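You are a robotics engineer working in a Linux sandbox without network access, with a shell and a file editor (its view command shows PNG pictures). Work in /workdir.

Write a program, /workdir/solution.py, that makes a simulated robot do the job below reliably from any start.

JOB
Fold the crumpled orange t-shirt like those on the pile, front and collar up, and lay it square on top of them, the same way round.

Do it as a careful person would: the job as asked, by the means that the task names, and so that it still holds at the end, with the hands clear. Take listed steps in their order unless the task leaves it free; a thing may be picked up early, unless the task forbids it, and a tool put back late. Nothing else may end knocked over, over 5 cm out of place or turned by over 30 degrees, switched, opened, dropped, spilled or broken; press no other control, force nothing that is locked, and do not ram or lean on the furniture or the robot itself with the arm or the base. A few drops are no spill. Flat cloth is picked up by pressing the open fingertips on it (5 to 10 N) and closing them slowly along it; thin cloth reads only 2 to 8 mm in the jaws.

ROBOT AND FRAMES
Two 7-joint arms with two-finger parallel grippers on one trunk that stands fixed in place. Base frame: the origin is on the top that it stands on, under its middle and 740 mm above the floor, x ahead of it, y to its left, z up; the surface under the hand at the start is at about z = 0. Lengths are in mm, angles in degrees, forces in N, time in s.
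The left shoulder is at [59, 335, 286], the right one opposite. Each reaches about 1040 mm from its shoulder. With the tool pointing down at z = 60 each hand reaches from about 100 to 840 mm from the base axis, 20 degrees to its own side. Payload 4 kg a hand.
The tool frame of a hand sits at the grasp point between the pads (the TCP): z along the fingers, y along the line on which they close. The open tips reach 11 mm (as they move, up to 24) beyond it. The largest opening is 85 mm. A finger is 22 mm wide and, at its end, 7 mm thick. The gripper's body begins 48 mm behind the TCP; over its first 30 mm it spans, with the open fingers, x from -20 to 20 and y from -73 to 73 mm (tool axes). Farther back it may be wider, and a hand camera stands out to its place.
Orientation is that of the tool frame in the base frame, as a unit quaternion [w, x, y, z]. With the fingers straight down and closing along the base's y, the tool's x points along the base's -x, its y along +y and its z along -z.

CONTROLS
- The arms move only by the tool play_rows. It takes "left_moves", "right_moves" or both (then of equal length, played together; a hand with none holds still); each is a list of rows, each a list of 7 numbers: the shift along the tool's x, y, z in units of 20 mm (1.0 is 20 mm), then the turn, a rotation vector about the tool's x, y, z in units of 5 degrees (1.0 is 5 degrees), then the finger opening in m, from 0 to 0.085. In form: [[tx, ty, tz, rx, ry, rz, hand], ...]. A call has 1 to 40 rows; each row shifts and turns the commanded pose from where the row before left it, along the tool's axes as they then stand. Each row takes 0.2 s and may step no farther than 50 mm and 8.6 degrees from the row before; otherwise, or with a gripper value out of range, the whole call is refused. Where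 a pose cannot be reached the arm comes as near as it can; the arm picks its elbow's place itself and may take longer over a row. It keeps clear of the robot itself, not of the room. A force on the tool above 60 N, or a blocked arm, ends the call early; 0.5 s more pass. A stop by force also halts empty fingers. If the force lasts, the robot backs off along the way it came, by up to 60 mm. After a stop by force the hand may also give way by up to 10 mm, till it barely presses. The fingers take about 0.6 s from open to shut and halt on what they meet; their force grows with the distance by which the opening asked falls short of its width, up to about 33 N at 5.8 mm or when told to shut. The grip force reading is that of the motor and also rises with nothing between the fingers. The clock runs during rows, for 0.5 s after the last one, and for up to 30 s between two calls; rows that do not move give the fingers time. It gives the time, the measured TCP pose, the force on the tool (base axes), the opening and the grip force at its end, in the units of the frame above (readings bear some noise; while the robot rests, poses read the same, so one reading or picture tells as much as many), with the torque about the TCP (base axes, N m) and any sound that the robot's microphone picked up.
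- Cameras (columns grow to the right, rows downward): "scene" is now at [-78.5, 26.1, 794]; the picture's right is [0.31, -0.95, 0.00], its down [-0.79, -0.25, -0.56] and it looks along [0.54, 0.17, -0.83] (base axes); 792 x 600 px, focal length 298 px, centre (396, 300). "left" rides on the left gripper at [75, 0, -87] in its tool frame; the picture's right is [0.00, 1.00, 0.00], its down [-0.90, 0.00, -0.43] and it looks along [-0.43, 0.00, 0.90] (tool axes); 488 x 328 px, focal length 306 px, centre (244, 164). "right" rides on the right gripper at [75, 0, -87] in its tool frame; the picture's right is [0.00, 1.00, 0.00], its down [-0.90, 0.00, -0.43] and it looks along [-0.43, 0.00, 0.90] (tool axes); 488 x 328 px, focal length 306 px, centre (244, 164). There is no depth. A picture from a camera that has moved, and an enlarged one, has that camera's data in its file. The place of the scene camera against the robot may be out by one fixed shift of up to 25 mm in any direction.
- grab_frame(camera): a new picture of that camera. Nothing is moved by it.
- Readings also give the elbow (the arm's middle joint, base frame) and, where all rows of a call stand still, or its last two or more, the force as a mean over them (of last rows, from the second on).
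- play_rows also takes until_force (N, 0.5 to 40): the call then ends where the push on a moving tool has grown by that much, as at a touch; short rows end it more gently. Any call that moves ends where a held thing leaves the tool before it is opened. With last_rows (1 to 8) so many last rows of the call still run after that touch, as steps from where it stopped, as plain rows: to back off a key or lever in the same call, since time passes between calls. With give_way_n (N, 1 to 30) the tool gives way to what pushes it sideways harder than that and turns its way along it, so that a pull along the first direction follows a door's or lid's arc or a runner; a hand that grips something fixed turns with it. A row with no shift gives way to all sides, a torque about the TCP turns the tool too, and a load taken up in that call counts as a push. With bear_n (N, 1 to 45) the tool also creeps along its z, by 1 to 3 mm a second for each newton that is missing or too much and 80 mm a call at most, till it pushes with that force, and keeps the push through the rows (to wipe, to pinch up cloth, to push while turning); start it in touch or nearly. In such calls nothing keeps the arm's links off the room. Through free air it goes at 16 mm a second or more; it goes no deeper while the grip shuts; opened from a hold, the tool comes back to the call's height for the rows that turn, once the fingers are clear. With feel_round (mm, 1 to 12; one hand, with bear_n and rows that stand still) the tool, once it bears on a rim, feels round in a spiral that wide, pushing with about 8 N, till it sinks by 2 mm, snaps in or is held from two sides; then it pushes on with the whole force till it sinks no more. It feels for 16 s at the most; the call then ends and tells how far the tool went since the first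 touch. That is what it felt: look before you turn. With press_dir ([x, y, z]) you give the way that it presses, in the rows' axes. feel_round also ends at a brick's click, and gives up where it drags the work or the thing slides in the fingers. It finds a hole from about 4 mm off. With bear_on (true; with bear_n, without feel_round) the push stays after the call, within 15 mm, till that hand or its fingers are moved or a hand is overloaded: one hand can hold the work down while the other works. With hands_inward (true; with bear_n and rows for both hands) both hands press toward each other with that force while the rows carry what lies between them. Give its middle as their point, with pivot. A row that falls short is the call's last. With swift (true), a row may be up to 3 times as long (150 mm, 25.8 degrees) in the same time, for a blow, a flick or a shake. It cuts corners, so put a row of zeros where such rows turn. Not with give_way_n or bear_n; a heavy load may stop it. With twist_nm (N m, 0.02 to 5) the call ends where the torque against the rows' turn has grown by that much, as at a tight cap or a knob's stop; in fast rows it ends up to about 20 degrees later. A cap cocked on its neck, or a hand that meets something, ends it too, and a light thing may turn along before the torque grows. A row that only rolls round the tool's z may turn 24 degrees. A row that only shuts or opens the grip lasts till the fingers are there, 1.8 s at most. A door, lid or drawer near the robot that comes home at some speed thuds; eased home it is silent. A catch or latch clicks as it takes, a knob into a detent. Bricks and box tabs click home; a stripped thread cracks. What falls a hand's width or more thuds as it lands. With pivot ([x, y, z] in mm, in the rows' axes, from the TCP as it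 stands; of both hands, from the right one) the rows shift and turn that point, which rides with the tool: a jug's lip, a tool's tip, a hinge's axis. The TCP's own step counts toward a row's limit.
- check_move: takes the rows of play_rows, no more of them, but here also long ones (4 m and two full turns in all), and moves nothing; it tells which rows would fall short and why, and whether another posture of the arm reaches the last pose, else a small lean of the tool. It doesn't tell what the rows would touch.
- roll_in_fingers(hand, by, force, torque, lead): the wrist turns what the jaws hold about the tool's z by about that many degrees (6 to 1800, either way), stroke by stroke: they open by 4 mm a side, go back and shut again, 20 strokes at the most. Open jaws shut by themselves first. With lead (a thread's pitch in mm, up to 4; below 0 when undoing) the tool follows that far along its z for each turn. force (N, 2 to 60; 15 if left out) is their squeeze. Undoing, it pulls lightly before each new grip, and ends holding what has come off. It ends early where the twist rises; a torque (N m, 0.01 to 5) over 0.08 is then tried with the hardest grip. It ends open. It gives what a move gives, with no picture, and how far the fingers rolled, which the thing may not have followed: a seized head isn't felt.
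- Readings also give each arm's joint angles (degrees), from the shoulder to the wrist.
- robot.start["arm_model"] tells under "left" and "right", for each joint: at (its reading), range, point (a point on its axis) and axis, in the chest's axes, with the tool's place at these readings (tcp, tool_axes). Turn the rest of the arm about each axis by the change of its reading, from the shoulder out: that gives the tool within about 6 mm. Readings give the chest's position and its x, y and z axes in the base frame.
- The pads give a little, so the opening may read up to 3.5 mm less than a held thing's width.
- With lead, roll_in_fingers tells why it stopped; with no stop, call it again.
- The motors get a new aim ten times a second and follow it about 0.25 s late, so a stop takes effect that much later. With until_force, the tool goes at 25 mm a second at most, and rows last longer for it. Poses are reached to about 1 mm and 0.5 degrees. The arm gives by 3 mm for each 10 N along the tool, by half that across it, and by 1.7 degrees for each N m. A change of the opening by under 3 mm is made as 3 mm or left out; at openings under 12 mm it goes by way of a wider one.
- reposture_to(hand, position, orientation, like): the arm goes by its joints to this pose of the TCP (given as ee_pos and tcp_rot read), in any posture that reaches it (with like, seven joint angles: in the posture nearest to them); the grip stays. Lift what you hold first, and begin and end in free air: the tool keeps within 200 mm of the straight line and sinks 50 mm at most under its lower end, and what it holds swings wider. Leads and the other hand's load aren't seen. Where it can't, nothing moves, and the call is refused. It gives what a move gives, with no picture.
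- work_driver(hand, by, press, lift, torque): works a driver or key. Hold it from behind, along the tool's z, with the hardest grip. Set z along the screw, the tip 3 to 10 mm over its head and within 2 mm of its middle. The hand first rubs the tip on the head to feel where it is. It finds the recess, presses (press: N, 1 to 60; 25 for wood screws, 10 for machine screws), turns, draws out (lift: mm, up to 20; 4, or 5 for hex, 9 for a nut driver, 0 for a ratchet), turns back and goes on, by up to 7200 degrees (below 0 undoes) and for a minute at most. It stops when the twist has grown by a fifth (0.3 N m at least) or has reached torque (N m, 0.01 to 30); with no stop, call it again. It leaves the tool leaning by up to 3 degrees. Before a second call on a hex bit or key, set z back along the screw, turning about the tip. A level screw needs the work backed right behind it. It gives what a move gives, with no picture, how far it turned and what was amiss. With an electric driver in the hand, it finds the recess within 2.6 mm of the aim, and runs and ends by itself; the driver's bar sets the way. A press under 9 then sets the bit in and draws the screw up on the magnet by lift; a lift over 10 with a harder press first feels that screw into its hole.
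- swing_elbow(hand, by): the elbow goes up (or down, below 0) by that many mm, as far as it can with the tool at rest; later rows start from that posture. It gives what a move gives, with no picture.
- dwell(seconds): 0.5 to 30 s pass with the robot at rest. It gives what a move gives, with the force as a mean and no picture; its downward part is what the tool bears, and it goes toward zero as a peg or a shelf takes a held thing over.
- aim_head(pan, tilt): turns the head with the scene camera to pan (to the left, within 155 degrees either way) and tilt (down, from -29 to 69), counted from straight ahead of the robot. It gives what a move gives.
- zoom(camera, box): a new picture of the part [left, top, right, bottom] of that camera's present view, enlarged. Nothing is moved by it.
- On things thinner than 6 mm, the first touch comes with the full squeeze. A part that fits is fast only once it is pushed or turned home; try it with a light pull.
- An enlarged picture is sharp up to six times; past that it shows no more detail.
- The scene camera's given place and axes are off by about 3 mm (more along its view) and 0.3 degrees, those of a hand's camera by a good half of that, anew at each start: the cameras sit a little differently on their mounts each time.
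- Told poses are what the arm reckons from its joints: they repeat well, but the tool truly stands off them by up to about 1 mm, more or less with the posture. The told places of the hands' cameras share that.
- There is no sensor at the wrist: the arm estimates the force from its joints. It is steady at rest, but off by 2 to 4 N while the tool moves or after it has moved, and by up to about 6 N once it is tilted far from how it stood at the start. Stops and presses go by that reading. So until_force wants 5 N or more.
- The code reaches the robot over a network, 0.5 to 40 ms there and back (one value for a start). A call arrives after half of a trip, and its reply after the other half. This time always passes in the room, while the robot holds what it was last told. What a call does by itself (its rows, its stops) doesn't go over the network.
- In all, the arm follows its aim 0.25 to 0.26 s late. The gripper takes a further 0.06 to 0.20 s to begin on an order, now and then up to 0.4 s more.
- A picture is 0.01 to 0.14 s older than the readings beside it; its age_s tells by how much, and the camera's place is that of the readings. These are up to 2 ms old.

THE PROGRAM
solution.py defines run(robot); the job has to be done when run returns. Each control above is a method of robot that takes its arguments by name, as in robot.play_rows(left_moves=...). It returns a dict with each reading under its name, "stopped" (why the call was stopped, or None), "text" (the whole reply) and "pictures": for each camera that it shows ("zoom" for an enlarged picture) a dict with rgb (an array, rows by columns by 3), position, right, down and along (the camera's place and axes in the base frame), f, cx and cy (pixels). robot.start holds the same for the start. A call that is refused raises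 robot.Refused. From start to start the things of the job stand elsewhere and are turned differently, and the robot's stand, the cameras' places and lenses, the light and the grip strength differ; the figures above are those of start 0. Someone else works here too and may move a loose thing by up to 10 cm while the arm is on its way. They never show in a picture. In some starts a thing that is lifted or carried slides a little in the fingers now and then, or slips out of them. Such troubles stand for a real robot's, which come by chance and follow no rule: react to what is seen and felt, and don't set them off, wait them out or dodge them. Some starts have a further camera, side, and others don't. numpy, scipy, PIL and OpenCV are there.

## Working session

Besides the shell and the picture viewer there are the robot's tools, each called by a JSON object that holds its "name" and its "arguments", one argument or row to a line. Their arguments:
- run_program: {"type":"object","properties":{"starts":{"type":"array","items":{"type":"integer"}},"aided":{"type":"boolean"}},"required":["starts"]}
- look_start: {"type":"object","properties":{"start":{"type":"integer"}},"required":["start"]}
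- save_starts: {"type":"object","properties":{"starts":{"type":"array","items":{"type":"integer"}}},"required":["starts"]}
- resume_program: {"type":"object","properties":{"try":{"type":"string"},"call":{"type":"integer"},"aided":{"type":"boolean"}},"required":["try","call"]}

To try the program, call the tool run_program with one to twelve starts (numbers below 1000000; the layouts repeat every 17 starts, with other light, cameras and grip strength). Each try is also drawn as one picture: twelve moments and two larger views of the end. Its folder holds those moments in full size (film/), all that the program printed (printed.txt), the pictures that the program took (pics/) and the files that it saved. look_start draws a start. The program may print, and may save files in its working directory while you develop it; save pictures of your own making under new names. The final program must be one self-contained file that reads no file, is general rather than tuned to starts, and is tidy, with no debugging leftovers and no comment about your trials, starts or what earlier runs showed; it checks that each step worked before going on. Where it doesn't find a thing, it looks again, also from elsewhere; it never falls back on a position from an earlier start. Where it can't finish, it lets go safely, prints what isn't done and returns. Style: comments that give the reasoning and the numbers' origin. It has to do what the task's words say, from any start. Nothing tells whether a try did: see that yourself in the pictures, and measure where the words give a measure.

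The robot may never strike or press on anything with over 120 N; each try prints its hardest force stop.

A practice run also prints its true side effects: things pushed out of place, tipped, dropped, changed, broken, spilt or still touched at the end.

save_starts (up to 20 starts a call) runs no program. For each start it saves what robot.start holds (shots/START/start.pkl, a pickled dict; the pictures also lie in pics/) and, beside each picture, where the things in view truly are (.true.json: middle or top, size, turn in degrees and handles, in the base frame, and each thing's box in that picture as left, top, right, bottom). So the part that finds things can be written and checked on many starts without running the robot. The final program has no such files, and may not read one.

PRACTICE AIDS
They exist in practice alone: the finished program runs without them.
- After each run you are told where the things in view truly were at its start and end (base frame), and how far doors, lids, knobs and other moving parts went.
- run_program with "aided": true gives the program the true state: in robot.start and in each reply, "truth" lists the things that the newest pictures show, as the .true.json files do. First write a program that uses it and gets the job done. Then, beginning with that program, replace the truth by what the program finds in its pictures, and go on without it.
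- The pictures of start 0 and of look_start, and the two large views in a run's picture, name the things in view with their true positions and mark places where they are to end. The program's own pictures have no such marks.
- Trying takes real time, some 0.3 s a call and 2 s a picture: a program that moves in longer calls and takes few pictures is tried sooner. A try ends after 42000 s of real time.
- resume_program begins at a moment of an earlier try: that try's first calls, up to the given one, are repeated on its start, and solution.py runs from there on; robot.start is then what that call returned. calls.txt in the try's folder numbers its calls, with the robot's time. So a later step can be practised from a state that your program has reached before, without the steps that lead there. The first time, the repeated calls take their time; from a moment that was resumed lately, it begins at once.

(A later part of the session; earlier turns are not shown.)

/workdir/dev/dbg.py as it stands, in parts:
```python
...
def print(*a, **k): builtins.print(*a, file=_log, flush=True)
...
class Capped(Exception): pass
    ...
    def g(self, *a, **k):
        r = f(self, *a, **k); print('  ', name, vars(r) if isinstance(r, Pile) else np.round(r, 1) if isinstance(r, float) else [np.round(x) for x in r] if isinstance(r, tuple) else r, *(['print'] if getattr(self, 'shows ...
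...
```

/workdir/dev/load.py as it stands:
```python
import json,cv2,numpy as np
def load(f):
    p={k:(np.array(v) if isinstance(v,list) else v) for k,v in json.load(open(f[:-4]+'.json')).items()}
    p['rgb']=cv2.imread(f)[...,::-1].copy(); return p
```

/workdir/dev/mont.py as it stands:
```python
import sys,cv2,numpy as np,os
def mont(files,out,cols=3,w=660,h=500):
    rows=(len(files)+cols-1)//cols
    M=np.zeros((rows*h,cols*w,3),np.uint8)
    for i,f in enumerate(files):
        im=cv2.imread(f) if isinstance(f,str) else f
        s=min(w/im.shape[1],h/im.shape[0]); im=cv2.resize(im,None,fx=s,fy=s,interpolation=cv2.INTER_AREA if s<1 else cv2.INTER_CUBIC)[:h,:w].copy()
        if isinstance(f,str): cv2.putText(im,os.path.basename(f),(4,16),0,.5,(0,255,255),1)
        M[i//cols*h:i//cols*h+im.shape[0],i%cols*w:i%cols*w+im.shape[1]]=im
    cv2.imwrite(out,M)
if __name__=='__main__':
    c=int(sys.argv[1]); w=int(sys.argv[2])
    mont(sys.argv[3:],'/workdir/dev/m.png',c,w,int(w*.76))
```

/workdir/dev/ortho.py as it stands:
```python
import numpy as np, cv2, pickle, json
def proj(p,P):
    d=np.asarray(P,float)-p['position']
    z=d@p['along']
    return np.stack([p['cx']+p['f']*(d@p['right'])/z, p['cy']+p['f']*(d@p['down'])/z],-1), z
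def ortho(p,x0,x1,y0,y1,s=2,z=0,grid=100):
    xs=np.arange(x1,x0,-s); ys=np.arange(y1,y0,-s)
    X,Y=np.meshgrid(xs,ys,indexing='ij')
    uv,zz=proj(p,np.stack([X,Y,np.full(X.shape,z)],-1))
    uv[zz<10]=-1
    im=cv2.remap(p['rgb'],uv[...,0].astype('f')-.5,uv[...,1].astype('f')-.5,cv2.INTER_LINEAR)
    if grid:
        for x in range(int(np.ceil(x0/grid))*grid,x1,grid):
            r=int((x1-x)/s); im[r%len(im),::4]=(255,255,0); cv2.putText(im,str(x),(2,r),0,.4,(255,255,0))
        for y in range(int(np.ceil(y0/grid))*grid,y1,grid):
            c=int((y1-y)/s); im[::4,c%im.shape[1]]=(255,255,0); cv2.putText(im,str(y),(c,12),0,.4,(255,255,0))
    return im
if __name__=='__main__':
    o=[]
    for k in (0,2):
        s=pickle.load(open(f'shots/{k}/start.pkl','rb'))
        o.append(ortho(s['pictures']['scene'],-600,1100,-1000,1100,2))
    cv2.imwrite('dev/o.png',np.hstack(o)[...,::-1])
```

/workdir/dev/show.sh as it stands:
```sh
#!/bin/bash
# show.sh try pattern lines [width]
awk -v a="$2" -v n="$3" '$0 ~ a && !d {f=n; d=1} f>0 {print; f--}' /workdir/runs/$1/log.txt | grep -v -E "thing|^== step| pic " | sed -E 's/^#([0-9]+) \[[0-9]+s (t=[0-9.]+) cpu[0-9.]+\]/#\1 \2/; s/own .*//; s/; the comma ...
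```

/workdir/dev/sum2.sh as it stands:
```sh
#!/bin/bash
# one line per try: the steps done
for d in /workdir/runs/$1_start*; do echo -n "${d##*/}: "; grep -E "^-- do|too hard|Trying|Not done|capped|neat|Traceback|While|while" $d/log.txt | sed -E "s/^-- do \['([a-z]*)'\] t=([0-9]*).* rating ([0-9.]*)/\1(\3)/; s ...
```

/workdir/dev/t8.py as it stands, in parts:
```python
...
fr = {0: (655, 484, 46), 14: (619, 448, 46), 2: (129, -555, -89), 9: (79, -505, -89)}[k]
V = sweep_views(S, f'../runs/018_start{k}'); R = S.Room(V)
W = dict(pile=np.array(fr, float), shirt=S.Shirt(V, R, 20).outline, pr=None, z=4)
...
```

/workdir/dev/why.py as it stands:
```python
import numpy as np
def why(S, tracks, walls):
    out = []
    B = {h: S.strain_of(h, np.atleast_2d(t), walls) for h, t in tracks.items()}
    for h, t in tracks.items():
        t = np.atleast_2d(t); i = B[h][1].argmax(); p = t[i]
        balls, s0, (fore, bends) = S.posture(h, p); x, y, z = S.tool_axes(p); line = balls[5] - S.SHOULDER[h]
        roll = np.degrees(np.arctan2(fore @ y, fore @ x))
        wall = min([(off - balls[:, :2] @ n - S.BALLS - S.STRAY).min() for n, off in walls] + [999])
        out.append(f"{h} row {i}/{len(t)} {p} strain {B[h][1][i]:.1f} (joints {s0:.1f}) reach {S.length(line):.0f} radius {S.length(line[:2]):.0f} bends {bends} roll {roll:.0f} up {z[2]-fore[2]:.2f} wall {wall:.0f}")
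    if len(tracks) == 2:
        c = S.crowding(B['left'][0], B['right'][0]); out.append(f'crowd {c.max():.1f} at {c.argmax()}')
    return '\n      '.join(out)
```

{"name": "run_program", "arguments": {
  "starts": [0,1,2,3,5,6,9,11,14,21,29,19],
  "aided": true
}}

```text
start 0: the program ran to its end; ended at 538 s after 243 calls; force stops 0; side effects: none; picture: runs/022_start0/film.png
truly, at the start (base frame, mm): small t-shirt middle [428.0, 216.0, 24.0], its own corners (two of the hem, then the upper outer ends) [[401.0, 156.0, 1.0], [504.0, 195.0, 1.0], [391.0, 270.0, 1.0], [475.0, 189.0, 11.0]], the middle of its top edge [387.0, 221.0, 2.0], 22% lying open; folded small t-shirt middle [655.0, 484.0, 31.0], turned 46.0 degrees; folded small t-shirt middle [661.0, 489.0, 10.0], turned 44.0 degrees
truly, at the end (base frame, mm): small t-shirt middle [283.0, 270.0, 7.0], its own corners (two of the hem, then the upper outer ends) [[518.0, 385.0, 2.0], [447.0, 70.0, 8.0], [96.0, 111.0, 15.0], [238.0, 515.0, 17.0]], the middle of its top edge [264.0, 259.0, 6.0], 75% lying open; shallow wash basket middle [-211.0, 83.0, 28.0], turned 53.0 degrees

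start 1: the program ran to its end; ended at 525 s after 245 calls; force stops 0; side effects: none; picture: runs/022_start1/film.png
truly, at the start (base frame, mm): small t-shirt middle [384.0, 225.0, 24.0], its own corners (two of the hem, then the upper outer ends) [[365.0, 161.0, 1.0], [462.0, 212.0, 1.0], [341.0, 274.0, 1.0], [434.0, 203.0, 11.0]], the middle of its top edge [343.0, 224.0, 2.0], 22% lying open; folded small t-shirt middle [655.0, 484.0, 31.0], turned 46.0 degrees; folded small t-shirt middle [661.0, 489.0, 10.0], turned 44.0 degrees
truly, at the end (base frame, mm): small t-shirt middle [390.0, 332.0, 11.0], its own corners (two of the hem, then the upper outer ends) [[339.0, 259.0, 16.0], [536.0, 149.0, 2.0], [384.0, 136.0, 8.0], [323.0, 587.0, 11.0]], the middle of its top edge [407.0, 357.0, 13.0], 43% lying open; folded small t-shirt middle [655.0, 484.0, 31.0], turned 46.0 degrees; folded small t-shirt middle [661.0, 489.0, 10.0], turned 44.0 degrees

start 2: the program ran to its end; ended at 451 s after 217 calls; force stops 0; side effects: none; picture: runs/022_start2/film.png
truly, at the start (base frame, mm): small t-shirt middle [160.0, -136.0, 24.0], its own corners (two of the hem, then the upper outer ends) [[168.0, -70.0, 1.0], [81.0, -137.0, 1.0], [210.0, -177.0, 1.0], [107.0, -122.0, 11.0]], the middle of its top edge [200.0, -129.0, 2.0], 22% lying open
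truly, at the end (base frame, mm): small t-shirt middle [128.0, -562.0, 55.0], its own corners (two of the hem, then the upper outer ends) [[217.0, -501.0, 52.0], [215.0, -584.0, 57.0], [142.0, -624.0, 55.0], [122.0, -491.0, 50.0]], the middle of its top edge [225.0, -541.0, 44.0], 26% lying open; folded small t-shirt middle [135.0, -557.0, 31.0], turned -77.0 degrees; folded small t-shirt middle [142.0, -555.0, 10.0], turned -79.0 degrees

start 3: the program ran to its end; ended at 539 s after 252 calls; force stops 0; side effects: none; picture: runs/022_start3/film.png
truly, at the start (base frame, mm): small t-shirt middle [387.0, 250.0, 24.0], its own corners (two of the hem, then the upper outer ends) [[331.0, 215.0, 1.0], [438.0, 190.0, 1.0], [387.0, 316.0, 1.0], [410.0, 201.0, 11.0]], the middle of its top edge [356.0, 277.0, 2.0], 22% lying open; folded small t-shirt middle [655.0, 484.0, 31.0], turned 46.0 degrees; folded small t-shirt middle [661.0, 489.0, 10.0], turned 44.0 degrees
truly, at the end (base frame, mm): small t-shirt middle [260.0, 289.0, 5.0], its own corners (two of the hem, then the upper outer ends) [[376.0, 49.0, 9.0], [519.0, 333.0, 3.0], [173.0, 397.0, 3.0], [98.0, 124.0, 5.0]], the middle of its top edge [221.0, 351.0, 7.0], 74% lying open; shallow wash basket middle [-211.0, 83.0, 28.0], turned 53.0 degrees; folded small t-shirt middle [655.0, 484.0, 31.0], turned 46.0 degrees

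start 5: the program ran to its end; ended at 543 s after 240 calls; force stops 0; side effects: none; picture: runs/022_start5/film.png
truly, at the start (base frame, mm): small t-shirt middle [361.0, 213.0, 24.0], its own corners (two of the hem, then the upper outer ends) [[331.0, 154.0, 1.0], [435.0, 187.0, 1.0], [327.0, 269.0, 1.0], [406.0, 183.0, 11.0]], the middle of its top edge [321.0, 220.0, 2.0], 22% lying open; folded small t-shirt middle [655.0, 484.0, 31.0], turned 46.0 degrees; folded small t-shirt middle [661.0, 489.0, 10.0], turned 44.0 degrees
truly, at the end (base frame, mm): small t-shirt middle [316.0, 283.0, 8.0], its own corners (two of the hem, then the upper outer ends) [[100.0, 157.0, 5.0], [367.0, 46.0, 6.0], [455.0, 275.0, 1.0], [140.0, 448.0, 13.0]], the middle of its top edge [340.0, 302.0, 2.0], 72% lying open; shallow wash basket middle [-211.0, 83.0, 28.0], turned 53.0 degrees

start 6: the program ran to its end; ended at 564 s after 250 calls; force stops 0; side effects: none; picture: runs/022_start6/film.png
truly, at the start (base frame, mm): small t-shirt middle [343.0, 235.0, 24.0], its own corners (two of the hem, then the upper outer ends) [[301.0, 184.0, 1.0], [410.0, 194.0, 1.0], [322.0, 297.0, 1.0], [380.0, 196.0, 11.0]], the middle of its top edge [305.0, 251.0, 2.0], 22% lying open; folded small t-shirt middle [655.0, 484.0, 31.0], turned 46.0 degrees; folded small t-shirt middle [661.0, 489.0, 10.0], turned 44.0 degrees
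truly, at the end (base frame, mm): small t-shirt middle [246.0, 237.0, 14.0], its own corners (two of the hem, then the upper outer ends) [[228.0, 519.0, 4.0], [191.0, 250.0, 2.0], [200.0, 69.0, 1.0], [389.0, 192.0, 5.0]], the middle of its top edge [154.0, 115.0, 15.0], 37% lying open; shallow wash basket middle [-211.0, 83.0, 28.0], turned 53.0 degrees

start 9: the program ran to its end; ended at 539 s after 253 calls; force stops 0; side effects: none; picture: runs/022_start9/film.png
truly, at the start (base frame, mm): small t-shirt middle [139.0, -98.0, 24.0], its own corners (two of the hem, then the upper outer ends) [[134.0, -32.0, 1.0], [62.0, -115.0, 1.0], [197.0, -128.0, 1.0], [85.0, -96.0, 11.0]], the middle of its top edge [177.0, -83.0, 2.0], 22% lying open
truly, at the end (base frame, mm): small t-shirt middle [71.0, -531.0, 57.0], its own corners (two of the hem, then the upper outer ends) [[157.0, -454.0, 52.0], [164.0, -551.0, 49.0], [101.0, -605.0, 52.0], [-15.0, -495.0, 54.0]], the middle of its top edge [185.0, -504.0, 46.0], 27% lying open; folded small t-shirt middle [84.0, -519.0, 31.0], turned -81.0 degrees; folded small t-shirt middle [101.0, -504.0, 10.0], turned -91.0 degrees

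start 11: the program ran to its end; ended at 460 s after 222 calls; force stops 0; side effects: none; picture: runs/022_start11/film.png
truly, at the start (base frame, mm): small t-shirt middle [142.0, -131.0, 24.0], its own corners (two of the hem, then the upper outer ends) [[150.0, -65.0, 1.0], [63.0, -131.0, 1.0], [192.0, -173.0, 1.0], [89.0, -117.0, 11.0]], the middle of its top edge [182.0, -124.0, 2.0], 22% lying open; folded small t-shirt middle [129.0, -555.0, 31.0], turned -89.0 degrees; folded small t-shirt middle [128.0, -563.0, 10.0], turned -91.0 degrees
truly, at the end (base frame, mm): small t-shirt middle [119.0, -565.0, 57.0], its own corners (two of the hem, then the upper outer ends) [[213.0, -495.0, 64.0], [229.0, -588.0, 52.0], [124.0, -652.0, 55.0], [69.0, -489.0, 50.0]], the middle of its top edge [221.0, -526.0, 53.0], 27% lying open; folded small t-shirt middle [137.0, -557.0, 31.0], turned -77.0 degrees; folded small t-shirt middle [144.0, -556.0, 10.0], turned -77.0 degrees

start 14: the program ran to its end; ended at 509 s after 236 calls; force stops 0; side effects: none; picture: runs/022_start14/film.png
truly, at the start (base frame, mm): small t-shirt middle [336.0, 188.0, 24.0], its own corners (two of the hem, then the upper outer ends) [[310.0, 127.0, 1.0], [412.0, 168.0, 1.0], [298.0, 241.0, 1.0], [383.0, 161.0, 11.0]], the middle of its top edge [295.0, 192.0, 2.0], 22% lying open; folded small t-shirt middle [619.0, 448.0, 31.0], turned 46.0 degrees; folded small t-shirt middle [626.0, 454.0, 10.0], turned 44.0 degrees
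truly, at the end (base frame, mm): small t-shirt middle [631.0, 436.0, 55.0], its own corners (two of the hem, then the upper outer ends) [[524.0, 469.0, 57.0], [574.0, 540.0, 46.0], [655.0, 469.0, 49.0], [598.0, 358.0, 55.0]], the middle of its top edge [549.0, 506.0, 49.0], 27% lying open

start 21: the program ran to its end; ended at 525 s after 227 calls; force stops 0; side effects: none; picture: runs/022_start21/film.png
truly, at the start (base frame, mm): small t-shirt middle [411.0, 237.0, 24.0], its own corners (two of the hem, then the upper outer ends) [[374.0, 181.0, 1.0], [482.0, 203.0, 1.0], [384.0, 296.0, 1.0], [452.0, 201.0, 11.0]], the middle of its top edge [372.0, 248.0, 2.0], 22% lying open; folded small t-shirt middle [655.0, 484.0, 31.0], turned 46.0 degrees; folded small t-shirt middle [661.0, 489.0, 10.0], turned 44.0 degrees
truly, at the end (base frame, mm): small t-shirt middle [195.0, -53.0, 14.0], its own corners (two of the hem, then the upper outer ends) [[167.0, -155.0, 13.0], [105.0, -113.0, 5.0], [136.0, -46.0, 10.0], [261.0, -104.0, 9.0]], the middle of its top edge [133.0, -142.0, 15.0], 27% lying open; shallow wash basket middle [-211.0, 83.0, 28.0], turned 53.0 degrees

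start 29: the program ran to its end; ended at 528 s after 244 calls; force stops 0; side effects: none; picture: runs/022_start29/film.png
truly, at the start (base frame, mm): small t-shirt middle [377.0, 169.0, 24.0], its own corners (two of the hem, then the upper outer ends) [[329.0, 124.0, 1.0], [438.0, 119.0, 1.0], [365.0, 233.0, 1.0], [409.0, 125.0, 11.0]], the middle of its top edge [342.0, 189.0, 2.0], 22% lying open; folded small t-shirt middle [655.0, 484.0, 31.0], turned 46.0 degrees; folded small t-shirt middle [661.0, 489.0, 10.0], turned 44.0 degrees
truly, at the end (base frame, mm): small t-shirt middle [661.0, 471.0, 56.0], its own corners (two of the hem, then the upper outer ends) [[552.0, 498.0, 47.0], [624.0, 570.0, 55.0], [745.0, 476.0, 51.0], [631.0, 524.0, 47.0]], the middle of its top edge [595.0, 553.0, 51.0], 27% lying open; folded small t-shirt middle [655.0, 484.0, 31.0], turned 46.0 degrees; folded small t-shirt middle [661.0, 489.0, 10.0], turned 44.0 degrees

start 19: the program ran to its end; ended at 438 s after 204 calls; force stops 0; side effects: none; picture: runs/022_start19/film.png
truly, at the start (base frame, mm): 
truly, at the end (base frame, mm): small t-shirt middle [120.0, -571.0, 55.0], its own corners (two of the hem, then the upper outer ends) [[222.0, -501.0, 50.0], [232.0, -587.0, 63.0], [92.0, -650.0, 51.0], [92.0, -495.0, 51.0]], the middle of its top edge [221.0, -546.0, 56.0], 27% lying open; folded small t-shirt middle [134.0, -560.0, 31.0], turned -78.0 degrees; folded small t-shirt middle [142.0, -559.0, 10.0], turned -78.0 degrees
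```

```bash
cd /workdir/dev; ./sum2.sh 022; du -sh ../runs/022_*; ls ../runs/022_start0 | head -30
```

```text
022_start0: heap(0.4) tip(0.5) spread(0.6) spread(0.4) spread(2.6) hem(115.4) X hem(115.4) X hem(1.8) side(1.4) side(2.2) tow(2.6) half(5.3) [a hand holds no cloth] half(4.9) [a hand holds no cloth] heap(0.4) tip(0.5) spread(0.5) capped 
022_start1: heap(0.4) tip(0.5) spread(0.5) spread(1.2) spread(0.7) hem(116.0) X hem(116.0) X hem(1.7) side(0.0) side(2.2) tow(2.6) half(2.0) [a hand holds no cloth] half(2.0) [a hand holds no cloth] half(2.0) [a hand holds no cloth] heap(0.4) [a move ended early: stopped in row 13 (r] heap(0.4) tip(0.5) capped 
022_start11: heap(0.5) tip(0.8) spread(2.1) spread(2.8) spread(2.9) hem(1.8) side(3.0) side(0.6) half(0.5) stack(3.0) neat True 
022_start14: heap(0.5) tip(0.5) spread(0.5) spread(1.1) hem(104.8) X hem(104.8) X hem(2.1) hem(2.2) side(0.0) side(2.4) tow(3.1) heap(0.5) [a hand holds no cloth] half(3.7) stack(12.6) neat True 
022_start19: heap(0.8) tip(2.2) spread(2.0) spread(4.2) hem(1.8) side(2.9) side(0.2) half(0.4) stack(2.4) neat True 
022_start2: heap(0.2) tip(0.1) spread(2.1) spread(4.7) hem(1.8) side(3.0) side(0.1) half(0.5) [a hand holds no cloth] half(0.4) stack(2.9) neat True 
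022_start21: heap(0.4) tip(0.5) spread(0.4) hem(9.0) X hem(9.0) spread(0.4) spread(1.2) hem(120.9) X hem(120.9) X hem(1.7) hem(1.8) side(0.0) side(1.4) tow(4.6) [a move ended early: a hand fell short] tow(4.8) half(3.9) capped 
022_start29: heap(0.4) tip(0.9) spread(0.5) spread(0.5) hem(464.9) X hem(464.9) X hem(409.0) X hem(464.9) X hem(409.0) X spread(4.2) hem(110.4) X hem(110.4) X hem(1.7) hem(3.0) side(0.0) side(0.9) tow(2.2) half(2.7) [a move ended early: stopped in row 4 (ri] stack(6.6) capped 
022_start3: heap(0.4) tip(0.5) spread(0.4) hem(105.4) X hem(105.4) X hem(1.7) hem(1.9) side(3.2) side(0.8) tow(3.0) half(3.7) [a hand holds no cloth] half(2.5) [a hand holds no cloth] half(2.6) [a hand holds no cloth] heap(0.4) tip(0.5) spread(0.5) spread(1.1) spread(3.8) capped 
022_start5: heap(0.4) tip(0.5) spread(0.4) spread(1.1) hem(3.9) hem(3.0) side(0.0) side(0.9) tow(2.5) half(3.6) heap(0.4) tip(1.7) spread(0.5) spread(1.8) capped 
022_start6: heap(0.4) tip(0.4) spread(0.5) spread(1.1) hem(112.1) X hem(112.1) X hem(1.7) hem(2.9) side(0.1) side(1.0) tow(2.8) half(3.0) [a hand holds no cloth] half(2.5) [a hand holds no cloth] half(2.5) heap(0.4) tip(0.5) spread(0.4) capped 
022_start9: heap(0.4) [a move ended early: a hand fell short] tip(0.5) spread(4.3) spread(5.9) hem(122.3) X hem(122.3) X hem(3.1) hem(7.6) X turn(4.3) hem(3.2) side(3.3) side(0.8) half(1.2) stack(4.9) neat True 
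19M	../runs/022_start0
21M	../runs/022_start1
21M	../runs/022_start11
18M	../runs/022_start14
17M	../runs/022_start19
20M	../runs/022_start2
17M	../runs/022_start21
23M	../runs/022_start29
19M	../runs/022_start3
21M	../runs/022_start5
19M	../runs/022_start6
19M	../runs/022_start9
calls.txt
film
film.png
log.txt
pics
printed.txt
shirt_109.txt
shirt_129.txt
shirt_145.txt
shirt_159.txt
shirt_177.txt
shirt_192.txt
shirt_204.txt
shirt_215.txt
shirt_231.txt
shirt_33.txt
shirt_46.txt
shirt_62.txt
shirt_75.txt
shirt_93.txt
solution.py
state_107.txt
state_125.txt
state_142.txt
state_156.txt
state_174.txt
state_188.txt
state_201.txt
state_211.txt
state_228.txt
```

```bash
cd /workdir/dev; mkdir -p keep; for k in 0 2 9 14; do mkdir -p keep/$k/pics; cp ../runs/022_start$k/log.txt keep/$k/; ls ../runs/022_start$k/pics | head -40 | while read f; do cp ../runs/022_start$k/pics/$f keep/$k/pics/; done; done; cat off.py; sed -i 's#../runs/018_start{k}#keep/{k}#' t8.py; ./show.sh 022_start0 "do ..tow" 70 230
```

```text
import sys, glob, json, numpy as np, cv2, re, importlib
sys.path.insert(0, '/workdir/dev')
from load import load
from mont import mont
def build(*parts):
    src = ''.join(open(f).read() for p in parts for f in sorted(glob.glob(f'/workdir/dev/src/{p}_*.py')))
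    g = {}; exec(compile(src, 'sol', 'exec'), g); import types; return types.SimpleNamespace(**g), g
def sweep_views(S, d):
    fs = sorted(f for f in glob.glob(d + '/pics/*.png') if '000_' not in f); out = []
    P = ((-50, 420, 510, 35), (0, 420, 510, 35), (45, 420, 510, 35), (45, 290, 450, 10), (0, 290, 450, 10), (-60, 290, 450, 10))
    for i, f in enumerate(fs):
        hd, r, z, lean = P[i // 2]
        poses = {h: S.pose(S.around(h, hd, r), z, hd, S.unit(hd) * lean, 85) for h in S.HANDS}
        out.append(S.View(load(f), 'left' if 'left' in f else 'right', poses))
    return out
def show(a):
    "plan -> x up, y left"
    return np.ascontiguousarray(np.swapaxes(a, 0, 1)[::-1, ::-1])
-- do ['tow'] t=356.0 rating 2.6
#160 t=359.5 approach12  [347,149,255] F[1,3,-1] o60.1 g0 q[-10,13,-10,117,-38,66,16] | [362,68,253] F[-2,-2,1] o60.1 g0 q[28,36,2,84,-45,81,-1]
#161 t=363.0 approach11  [185,61,121] F[0,1,-2] o38.9 g0 q[51,21,-18,124,11,42,-45] | [322,-23,120] F[-1,0,1] o38.9 g0 q[53,29,21,112,-33,49,-42]
#162 t=364.5 straighten0  [185,61,121] F[0,1,-2] o38.9 g0 q[65,19,-1,124,2,42,-36] | [322,-23,120] F[-1,0,2] o38.9 g0 q[53,29,21,112,-33,49,-42]
#163 t=366.1 straighten0  [186,61,121] F[0,1,-2] o38.9 g0 q[65,19,-1,124,2,42,-36] | [322,-23,120] F[0,0,0] o38.9 g0 q[38,28,0,111,-21,44,-54]
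   aim left [193.  80.   2. 328.  -1.   6.  39.] moved -1
   aim right [326.  -6.   2. 328. -10.  11.  39.] moved -4
#166 t=367.5 pinch4  [184,62,26] F[-1,2,1] o39.2 g0 q[66,34,0,129,3,23,-37] | [320,-27,26] F[0,0,5] o38.9 g0 q[35,40,-4,116,-26,28,-46]
#167 t=369.2 pinch6  [193,76,28] F[0,-3,6] o10.8 g0 q[64,33,0,131,4,21,-36] | [331,-11,28] F[-3,-1,4] o10.8 g1 q[36,40,-3,112,-26,31,-48]
#168 t=374.7 shut1  [194,76,28] F[3,0,5] o3.6 g7 q[64,33,0,131,4,21,-36] | [331,-10,28] F[-2,0,4] o3.6 g12 q[36,40,-3,112,-26,31,-48]
#169 t=376.5 shut1  [194,77,29] F[1,1,0] o13.7 g0 q[64,33,1,131,4,21,-36] | [331,-11,28] F[-2,-1,3] o12.2 g0 q[36,40,-3,112,-26,30,-48]
#170 t=382.7 shut1  [194,76,29] F[2,2,2] o2.9 g33 q[64,33,0,131,4,21,-36] | [331,-10,28] F[-2,0,4] o4.3 g5 q[36,40,-4,113,-26,30,-48]
#171 t=383.8 shut1  [194,76,29] F[2,2,2] o2.9 g33 q[64,33,0,131,4,21,-36] | [331,-10,28] F[-2,0,3] o12.2 g0 q[36,40,-3,112,-26,30,-48]
#172 t=389.3 shut1  [194,76,29] F[2,2,2] o2.9 g33 q[64,33,0,131,4,21,-36] | [331,-10,28] F[-1,0,5] o4.3 g8 q[36,40,-3,112,-26,30,-48]
#173 t=391.0 lead6  [119,-38,30] F[0,2,1] o2.9 g33 q[82,37,1,118,0,28,-50] | [261,-123,32] F[0,1,1] o4.0 g6 q[37,36,2,124,-19,34,-50]
#174 t=393.1 release7  [101,-68,100] F[1,0,-1] o15.5 g0 q[85,30,2,110,0,43,-52] | [242,-153,102] F[0,0,-1] o15.8 g0 q[37,23,5,127,-15,44,-52]
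#175 t=396.8 look_at12  [439,169,341] F[0,1,0] o85.3 g0 q[36,19,28,80,-16,90,-30] | [291,93,420] F[0,-1,1] o85.3 g0 q[67,25,-8,56,19,102,-100]
   squared [([271.,  68., -30.]), ([190., 427.]), (14.0)]
-- do ['half'] t=396.8 rating 5.3
#178 t=401.6 approach15  [303,279,121] F[1,2,-3] o39.2 g0 q[24,15,21,132,-14,41,38] | [446,209,121] F[0,0,0] o39.2 g0 q[48,67,-17,28,9,92,-85]
   aim left [292. 262.   3. -30.  -6.  -3.  39.] moved -3
   aim right [437. 197.   3. -30.  -9.  -2.  39.] moved -7
#181 t=403.0 pinch4  [303,281,26] F[-1,1,1] o39.2 g0 q[14,32,10,138,-30,18,54] | [451,215,26] F[-1,-1,4] o39.2 g0 q[48,74,-15,30,9,83,-85]
#182 t=404.7 pinch6  [296,263,28] F[1,3,2] o9.7 g1 q[17,32,10,139,-31,18,52] | [441,198,28] F[1,2,3] o10.1 g0 q[47,70,-16,41,9,78,-86]
#183 t=410.2 shut1  [295,263,28] F[-1,1,4] o3.2 g33 q[17,32,10,139,-31,18,51] | [441,197,28] F[1,2,4] o0.4 g1 q[47,70,-16,41,9,77,-86]
#184 t=411.1 shut1  [295,263,28] F[-1,1,4] o3.2 g33 q[17,32,10,139,-31,18,51] | [441,197,27] F[2,2,4] o13.3 g0 q[47,70,-16,41,9,78,-86]
#185 t=412.2 shut1  [295,263,28] F[-1,1,4] o3.2 g33 q[17,32,10,139,-31,18,51] | [441,197,28] F[-1,-1,4] o0.0 g27 q[46,69,-16,41,9,77,-86]
Trying again: a hand holds no cloth
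#186 t=413.0 let_go1  [295,266,27] F[3,2,3] o3.2 g33 q[-2,33,-3,140,-36,17,64] | [441,197,28] F[0,-1,4] o0.0 g27 q[46,69,-16,41,9,77,-86]
#187 t=414.9 let_go1  [295,266,26] F[2,1,3] o39.6 g0 q[-2,33,-3,140,-36,17,64] | [441,198,26] F[-1,0,4] o38.9 g0 q[46,70,-16,41,9,77,-86]
#188 t=416.3 let_go4  [295,263,164] F[0,2,-2] o39.2 g0 q[28,8,20,130,-10,49,29] | [443,195,164] F[0,0,0] o38.9 g0 q[40,63,-23,34,3,91,-83]
#189 t=418.1 straighten0  [295,262,164] F[0,2,-2] o39.2 g0 q[28,8,20,129,-10,49,29] | [443,195,163] F[-1,0,-1] o38.9 g0 q[46,61,0,34,-16,92,-76]
#190 t=421.2 look_at9  [398,294,338] F[2,0,-1] o85.3 g0 q[-12,19,17,96,-38,99,88] | [285,95,341] F[1,0,-1] o85.3 g0 q[74,29,6,64,11,95,-96]
   squared [([271.,  68., -30.]), ([192., 421.]), (19.0)]
-- do ['half'] t=421.2 rating 4.9
#193 t=424.6 approach10  [299,265,120] F[0,2,0] o39.2 g0 q[26,20,17,127,-10,48,28] | [447,204,118] F[-1,-1,0] o38.9 g0 q[48,68,1,27,-14,94,-78]
   aim left [285. 252.   3. -30. -13.   1.  39.] moved -2
   aim right [436. 195.   3. -30. -15.   2.  39.] moved -9
#196 t=426.0 pinch4  [300,269,27] F[0,1,2] o39.2 g0 q[21,35,13,131,-18,29,37] | [453,211,27] F[0,-1,3] o39.2 g0 q[49,74,1,29,-13,85,-76]
#197 t=427.7 pinch6  [291,251,29] F[1,4,6] o10.4 g1 q[24,34,12,132,-19,29,34] | [443,194,28] F[0,1,2] o12.2 g0 q[48,70,1,39,-13,80,-74]
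#198 t=429.2 shut1  [290,250,29] F[0,1,8] o3.6 g33 q[24,34,12,132,-19,29,34] | [443,194,28] F[0,1,1] o0.0 g26 q[48,70,1,39,-13,80,-74]
Trying again: a hand holds no cloth
#199 t=429.9 let_go1  [290,254,28] F[-2,0,2] o3.6 g33 q[10,34,4,133,-24,27,46] | [443,194,28] F[0,1,1] o0.0 g26 q[48,70,1,39,-13,80,-74]
#200 t=431.1 let_go1  [290,254,26] F[0,0,2] o40.3 g0 q[10,34,4,134,-24,27,46] | [442,194,27] F[-1,0,2] o38.9 g0 q[48,70,1,39,-13,80,-74]
#201 t=432.4 let_go4  [289,254,164] F[0,1,0] o39.6 g0 q[15,13,10,126,-13,56,33] | [442,190,163] F[-1,0,0] o38.9 g0 q[45,57,-2,44,-16,83,-73]
#202 t=436.0 look_at13  [415,123,340] F[2,1,0] o85.3 g0 q[19,16,5,85,-20,85,19] | [251,33,420] F[1,0,-1] o85.3 g0 q[73,12,-3,75,17,93,-103]
   squared [([270.,  64., -30.]), ([191., 417.]), (23.0)]
   fit [([ 217., -149.,  -31.]), np.float32(16.0)]
   hem None
-- do ['heap'] t=436.0 rating 0.4
#205 t=439.9 approach12  [163,-45,128] F[0,2,-2] o60.1 g0 q[68,25,-11,113,10,42,5] | [408,-331,263] F[-1,0,0] o85.3 g0 q[26,9,30,106,-5,66,-84]
#206 t=444.9 feel24 stopped in row 23 (left hand): the force on the tool changed by as much as was asked [162,-45,24] F[0,2,0] o60.5 g0 q[71,38,-7,118,14,25,1] | [408,-331,263] F[-1,0,0] o85.3 g0 q[26,9,30,106,-5,66,-84]
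#207 t=447.6 pinch7  [161,-46,29] F[-2,1,5] o11.5 g2 q[71,37,-7,118,14,24,1] | [408,-331,263] F[-1,0,0] o85.3 g0 q[26,9,30,106,-5,66,-84]
#208 t=449.1 shut1  [162,-47,28] F[0,2,5] o4.3 g33 q[72,37,-7,118,14,25,0] | [408,-331,263] F[-1,0,0] o85.3 g0 q[26,9,30,106,-5,66,-84]
#209 t=453.8 carry17  [439,143,516] F[0,2,-2] o4.0 g33 q[27,10,5,58,-5,102,23] | [408,-331,263] F[-1,0,0] o85.3 g0 q[26,9,30,106,-5,66,-84]
```

```bash
cd /workdir/dev; python3 steps.py 022_start0 5 4 13
```

```text
(no output)
```

View /workdir/dev/m.png

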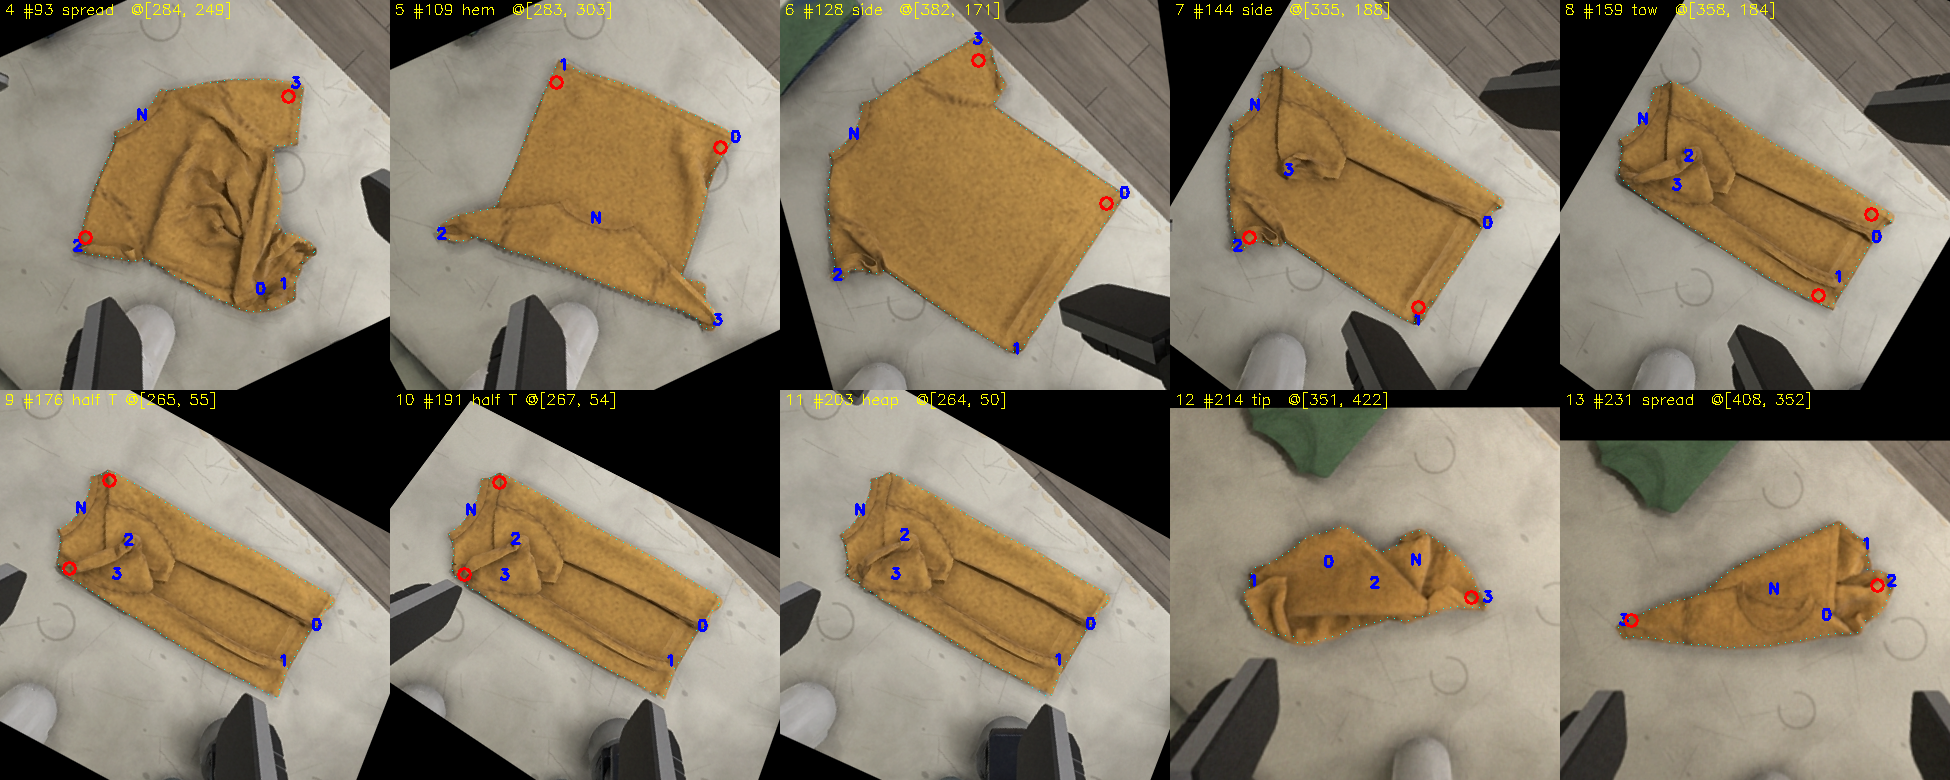

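```bash
cd /workdir/dev; cat > pinches.py <<'E'
import sys, glob, re
for d in sorted(glob.glob(f'/workdir/runs/{sys.argv[1]}*_start*')):
    name = None; out = ''; t0 = 0
    for l in open(d + '/log.txt'):
        m = re.match(r"-- do \['(\w+)", l)
        if m:
            name = m[1]
        if not re.search(sys.argv[2], name or '-'): 
            m = re.match(r'#\d+ \[\d+s t=([\d.]+)', l); t0 = float(m[1]) if m else t0; continue
        if l.startswith('-- do'): out += f'\n{d[14:]:12} {name:6}'
        m = re.match(r'\s+aim (\w+) \[(.*?)\]', l)
        if m: v = [float(x) for x in m[2].split()]; out += f' {m[1][0]}t({v[4]:.0f},{v[5]:.0f})c{v[3] % 360:.0f}'
        m = re.match(r'#\d+ \[\d+s t=([\d.]+) cpu[\d.]+\] ([a-z_]+)(\d+)', l)
        if m:
            if m[2] in ('pinch', 'shut'):
                H = re.findall(r'\[(-?\d+),(-?\d+),(-?\d+)\] F\[(-?\d+),(-?\d+),(-?\d+)\] o([\d.]+) g(\d+)', l)
                if m[2] == 'pinch': out += ' P' + '/'.join(h[5] for h in H)
                else: out += f' | {float(m[1]) - t0:.1f}s ' + '/'.join(f'{h[6]}g{h[7]}' for h in H)
            t0 = float(m[1])
        if l.startswith('Trying'): out += ' FAIL'
    print('\n'.join(x for x in out.split('\n') if ' P' in x))
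E
python3 pinches.py 022 'half|tow|stack' | cut -c1-220
```

```text
022_start0   tow    lt(-1,6)c328 rt(-10,11)c328 P1/5 P6/4 | 5.5s 3.6g7/3.6g12 | 1.8s 13.7g0/12.2g0 | 6.2s 2.9g33/4.3g5 | 1.1s 2.9g33/12.2g0 | 5.5s 2.9g33/4.3g8
022_start0   half   lt(-6,-3)c330 rt(-9,-2)c330 P1/4 P2/3 | 5.5s 3.2g33/0.4g1 | 0.9s 3.2g33/13.3g0 | 1.1s 3.2g33/0.0g27 FAIL
022_start0   half   lt(-13,1)c330 rt(-15,2)c330 P2/3 P6/2 | 1.5s 3.6g33/0.0g26 FAIL
022_start1   tow    lt(-1,6)c327 rt(-10,11)c327 P4/3 P6/5 | 1.5s 3.6g23/3.6g23
022_start1   half   lt(-7,-3)c327 rt(-15,3)c327 P0/1 P2/3 | 5.5s 4.4g3/0.0g1 FAIL
022_start1   half   lt(-7,-3)c327 rt(-15,3)c327 P5/2 P5/-2 | 5.5s 4.8g6/0.0g18 FAIL
022_start1   half   lt(-7,-3)c327 rt(-15,3)c327 P4/3 P4/-1 | 5.6s 5.2g6/0.0g1 FAIL
022_start11  half   lt(-5,8)c165 rt(-5,8)c345 P3/5 P5/4 | 5.6s 3.9g13/3.1g14
022_start11  stack  lt(0,-9)c343 rt(-9,-6)c343 P5/3 P10/3 | 5.5s 6.4g27/5.9g10 | 1.7s 6.4g26/13.2g0 | 1.5s 6.4g27/4.8g34
022_start14  tow    lt(-1,6)c327 rt(-9,11)c327 P9/4 P10/6 | 5.5s 3.6g22/4.0g6 | 1.8s 3.6g23/12.4g0 | 1.3s 3.6g23/3.2g23
022_start14  half   lt(-13,1)c328 rt(-22,7)c328 P8/7 P10/3 | 5.5s 3.6g23/3.2g5 | 1.9s 3.6g22/13.2g0 | 0.9s 3.6g23/2.0g23
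022_start14  stack  lt(1,10)c328 rt(-22,25)c148 P9/8 P12/4 | 1.6s 8.0g17/4.8g23
022_start19  half   lt(-5,8)c166 rt(-5,8)c346 P5/3 P3/4 | 5.6s 3.6g8/2.4g7 | 1.1s 12.8g0/13.2g0 | 1.4s 2.8g33/1.6g33
022_start19  stack  lt(1,-9)c345 rt(-9,-7)c345 P5/6 P9/5 | 5.5s 7.6g20/8.4g17
022_start2   half   lt(-6,7)c168 rt(-6,7)c348 P2/4 P3/4 | 1.6s 0.0g17/3.7g21 FAIL
022_start2   half   lt(-6,7)c168 rt(-6,7)c348 P3/1 P4/0 | 5.5s 4.8g7/3.7g21 | 1.8s 13.3g0/3.7g21 | 5.6s 4.4g4/3.7g21 | 0.9s 13.3g0/3.7g21 | 0.9s 3.7g21/3.7g20
022_start2   stack  lt(1,-9)c350 rt(-15,-7)c350 P2/5 P8/7 | 1.6s 8.5g13/9.9g19
022_start21  tow    lt(-1,6)c326 rt(-9,11)c326 P3/6 P5/5 | 5.6s 3.8g7/3.5g23 | 1.9s 12.8g0/3.5g23 | 5.6s 3.8g7/3.5g24 | 0.9s 12.8g0/3.5g24 | 5.5s 4.8g2/3.5g24
022_start21  half   lt(-7,-3)c324 rt(-15,3)c324 P2/5 P3/2 | 1.6s 3.5g24/1.9g24
022_start29  tow    lt(-4,7)c148 rt(-4,7)c328 P4/1 P8/3 | 5.5s 4.0g38/4.0g9 | 1.1s 4.0g39/12.8g0 | 5.5s 4.0g39/4.0g7 | 0.9s 4.0g39/13.2g0 | 1.1s 4.0g39/3.1g39
022_start29  half   lt(-7,-3)c329 rt(-15,2)c329 P5/2 P4/4 | 5.5s 3.6g11/3.6g12 | 1.3s 12.4g0/3.6g13 | 5.5s 3.6g12/3.6g12 | 1.0s 12.4g0/3.6g12 | 5.5s 3.6g11/3.6g12 FAIL
022_start29  stack  lt(1,10)c329 rt(-14,19)c329 P7/6 P8/1 | 1.5s 6.8g25/6.0g25
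022_start3   tow    lt(-1,6)c326 rt(-9,11)c326 P6/6 P7/5 | 1.6s 3.1g30/2.7g30
022_start3   half   lt(-7,-3)c326 rt(-15,3)c326 P7/6 P8/3 | 5.5s 4.1g30/0.0g0 FAIL
022_start3   half   lt(-7,-3)c326 rt(-15,3)c326 P8/4 P6/5 | 5.5s 4.4g9/0.0g24 FAIL
022_start3   half   lt(-7,-3)c326 rt(-15,3)c326 P6/4 P6/1 | 5.5s 4.8g9/0.0g24 FAIL
022_start5   tow    lt(-1,6)c325 rt(-9,11)c325 P5/5 P7/3 | 5.5s 3.6g8/4.1g10 | 1.9s 13.6g0/12.8g0 | 5.5s 4.1g6/3.6g10 | 1.1s 13.3g0/12.4g0 | 5.6s 4.1g9/4.1g5
022_start5   half   lt(-7,-3)c326 rt(-9,-1)c326 P4/4 P4/3 | 5.5s 4.4g9/2.0g41 | 1.8s 12.8g0/2.0g42 | 0.9s 3.2g42/2.0g41
022_start6   tow    lt(-1,5)c329 rt(-10,11)c329 P6/2 P8/2 | 5.5s 4.1g30/4.1g10 | 0.9s 4.1g30/12.8g0 | 5.5s 4.1g30/4.4g6 | 0.9s 4.1g30/13.3g0 | 5.6s 4.1g30/4.1g12
022_start6   half   lt(-7,-3)c329 rt(-15,2)c329 P6/2 P4/1 | 5.5s 4.8g10/0.0g0 FAIL
022_start6   half   lt(-7,-3)c329 rt(-15,2)c329 P4/2 P5/1 | 5.5s 4.4g30/0.0g1 FAIL
022_start6   half   lt(-7,-3)c329 rt(-15,2)c329 P7/1 P6/-1 | 5.5s 4.8g29/2.4g8 | 1.0s 4.8g30/12.4g0 | 5.5s 4.8g30/2.4g13
022_start9   half   lt(-5,8)c163 rt(-5,8)c343 P4/6 P3/4 | 5.5s 2.0g35/4.8g6 | 1.8s 2.0g35/13.2g0 | 1.5s 2.0g35/2.5g35
022_start9   stack  lt(0,-9)c343 rt(-9,-7)c343 P7/3 P5/6 | 5.6s 6.5g9/7.2g13 | 6.4s 13.2g1/7.2g12 | 5.6s 5.2g9/7.2g13 | 0.9s 13.2g0/7.2g12 | 5.5s 5.2g8/7.2g12
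```

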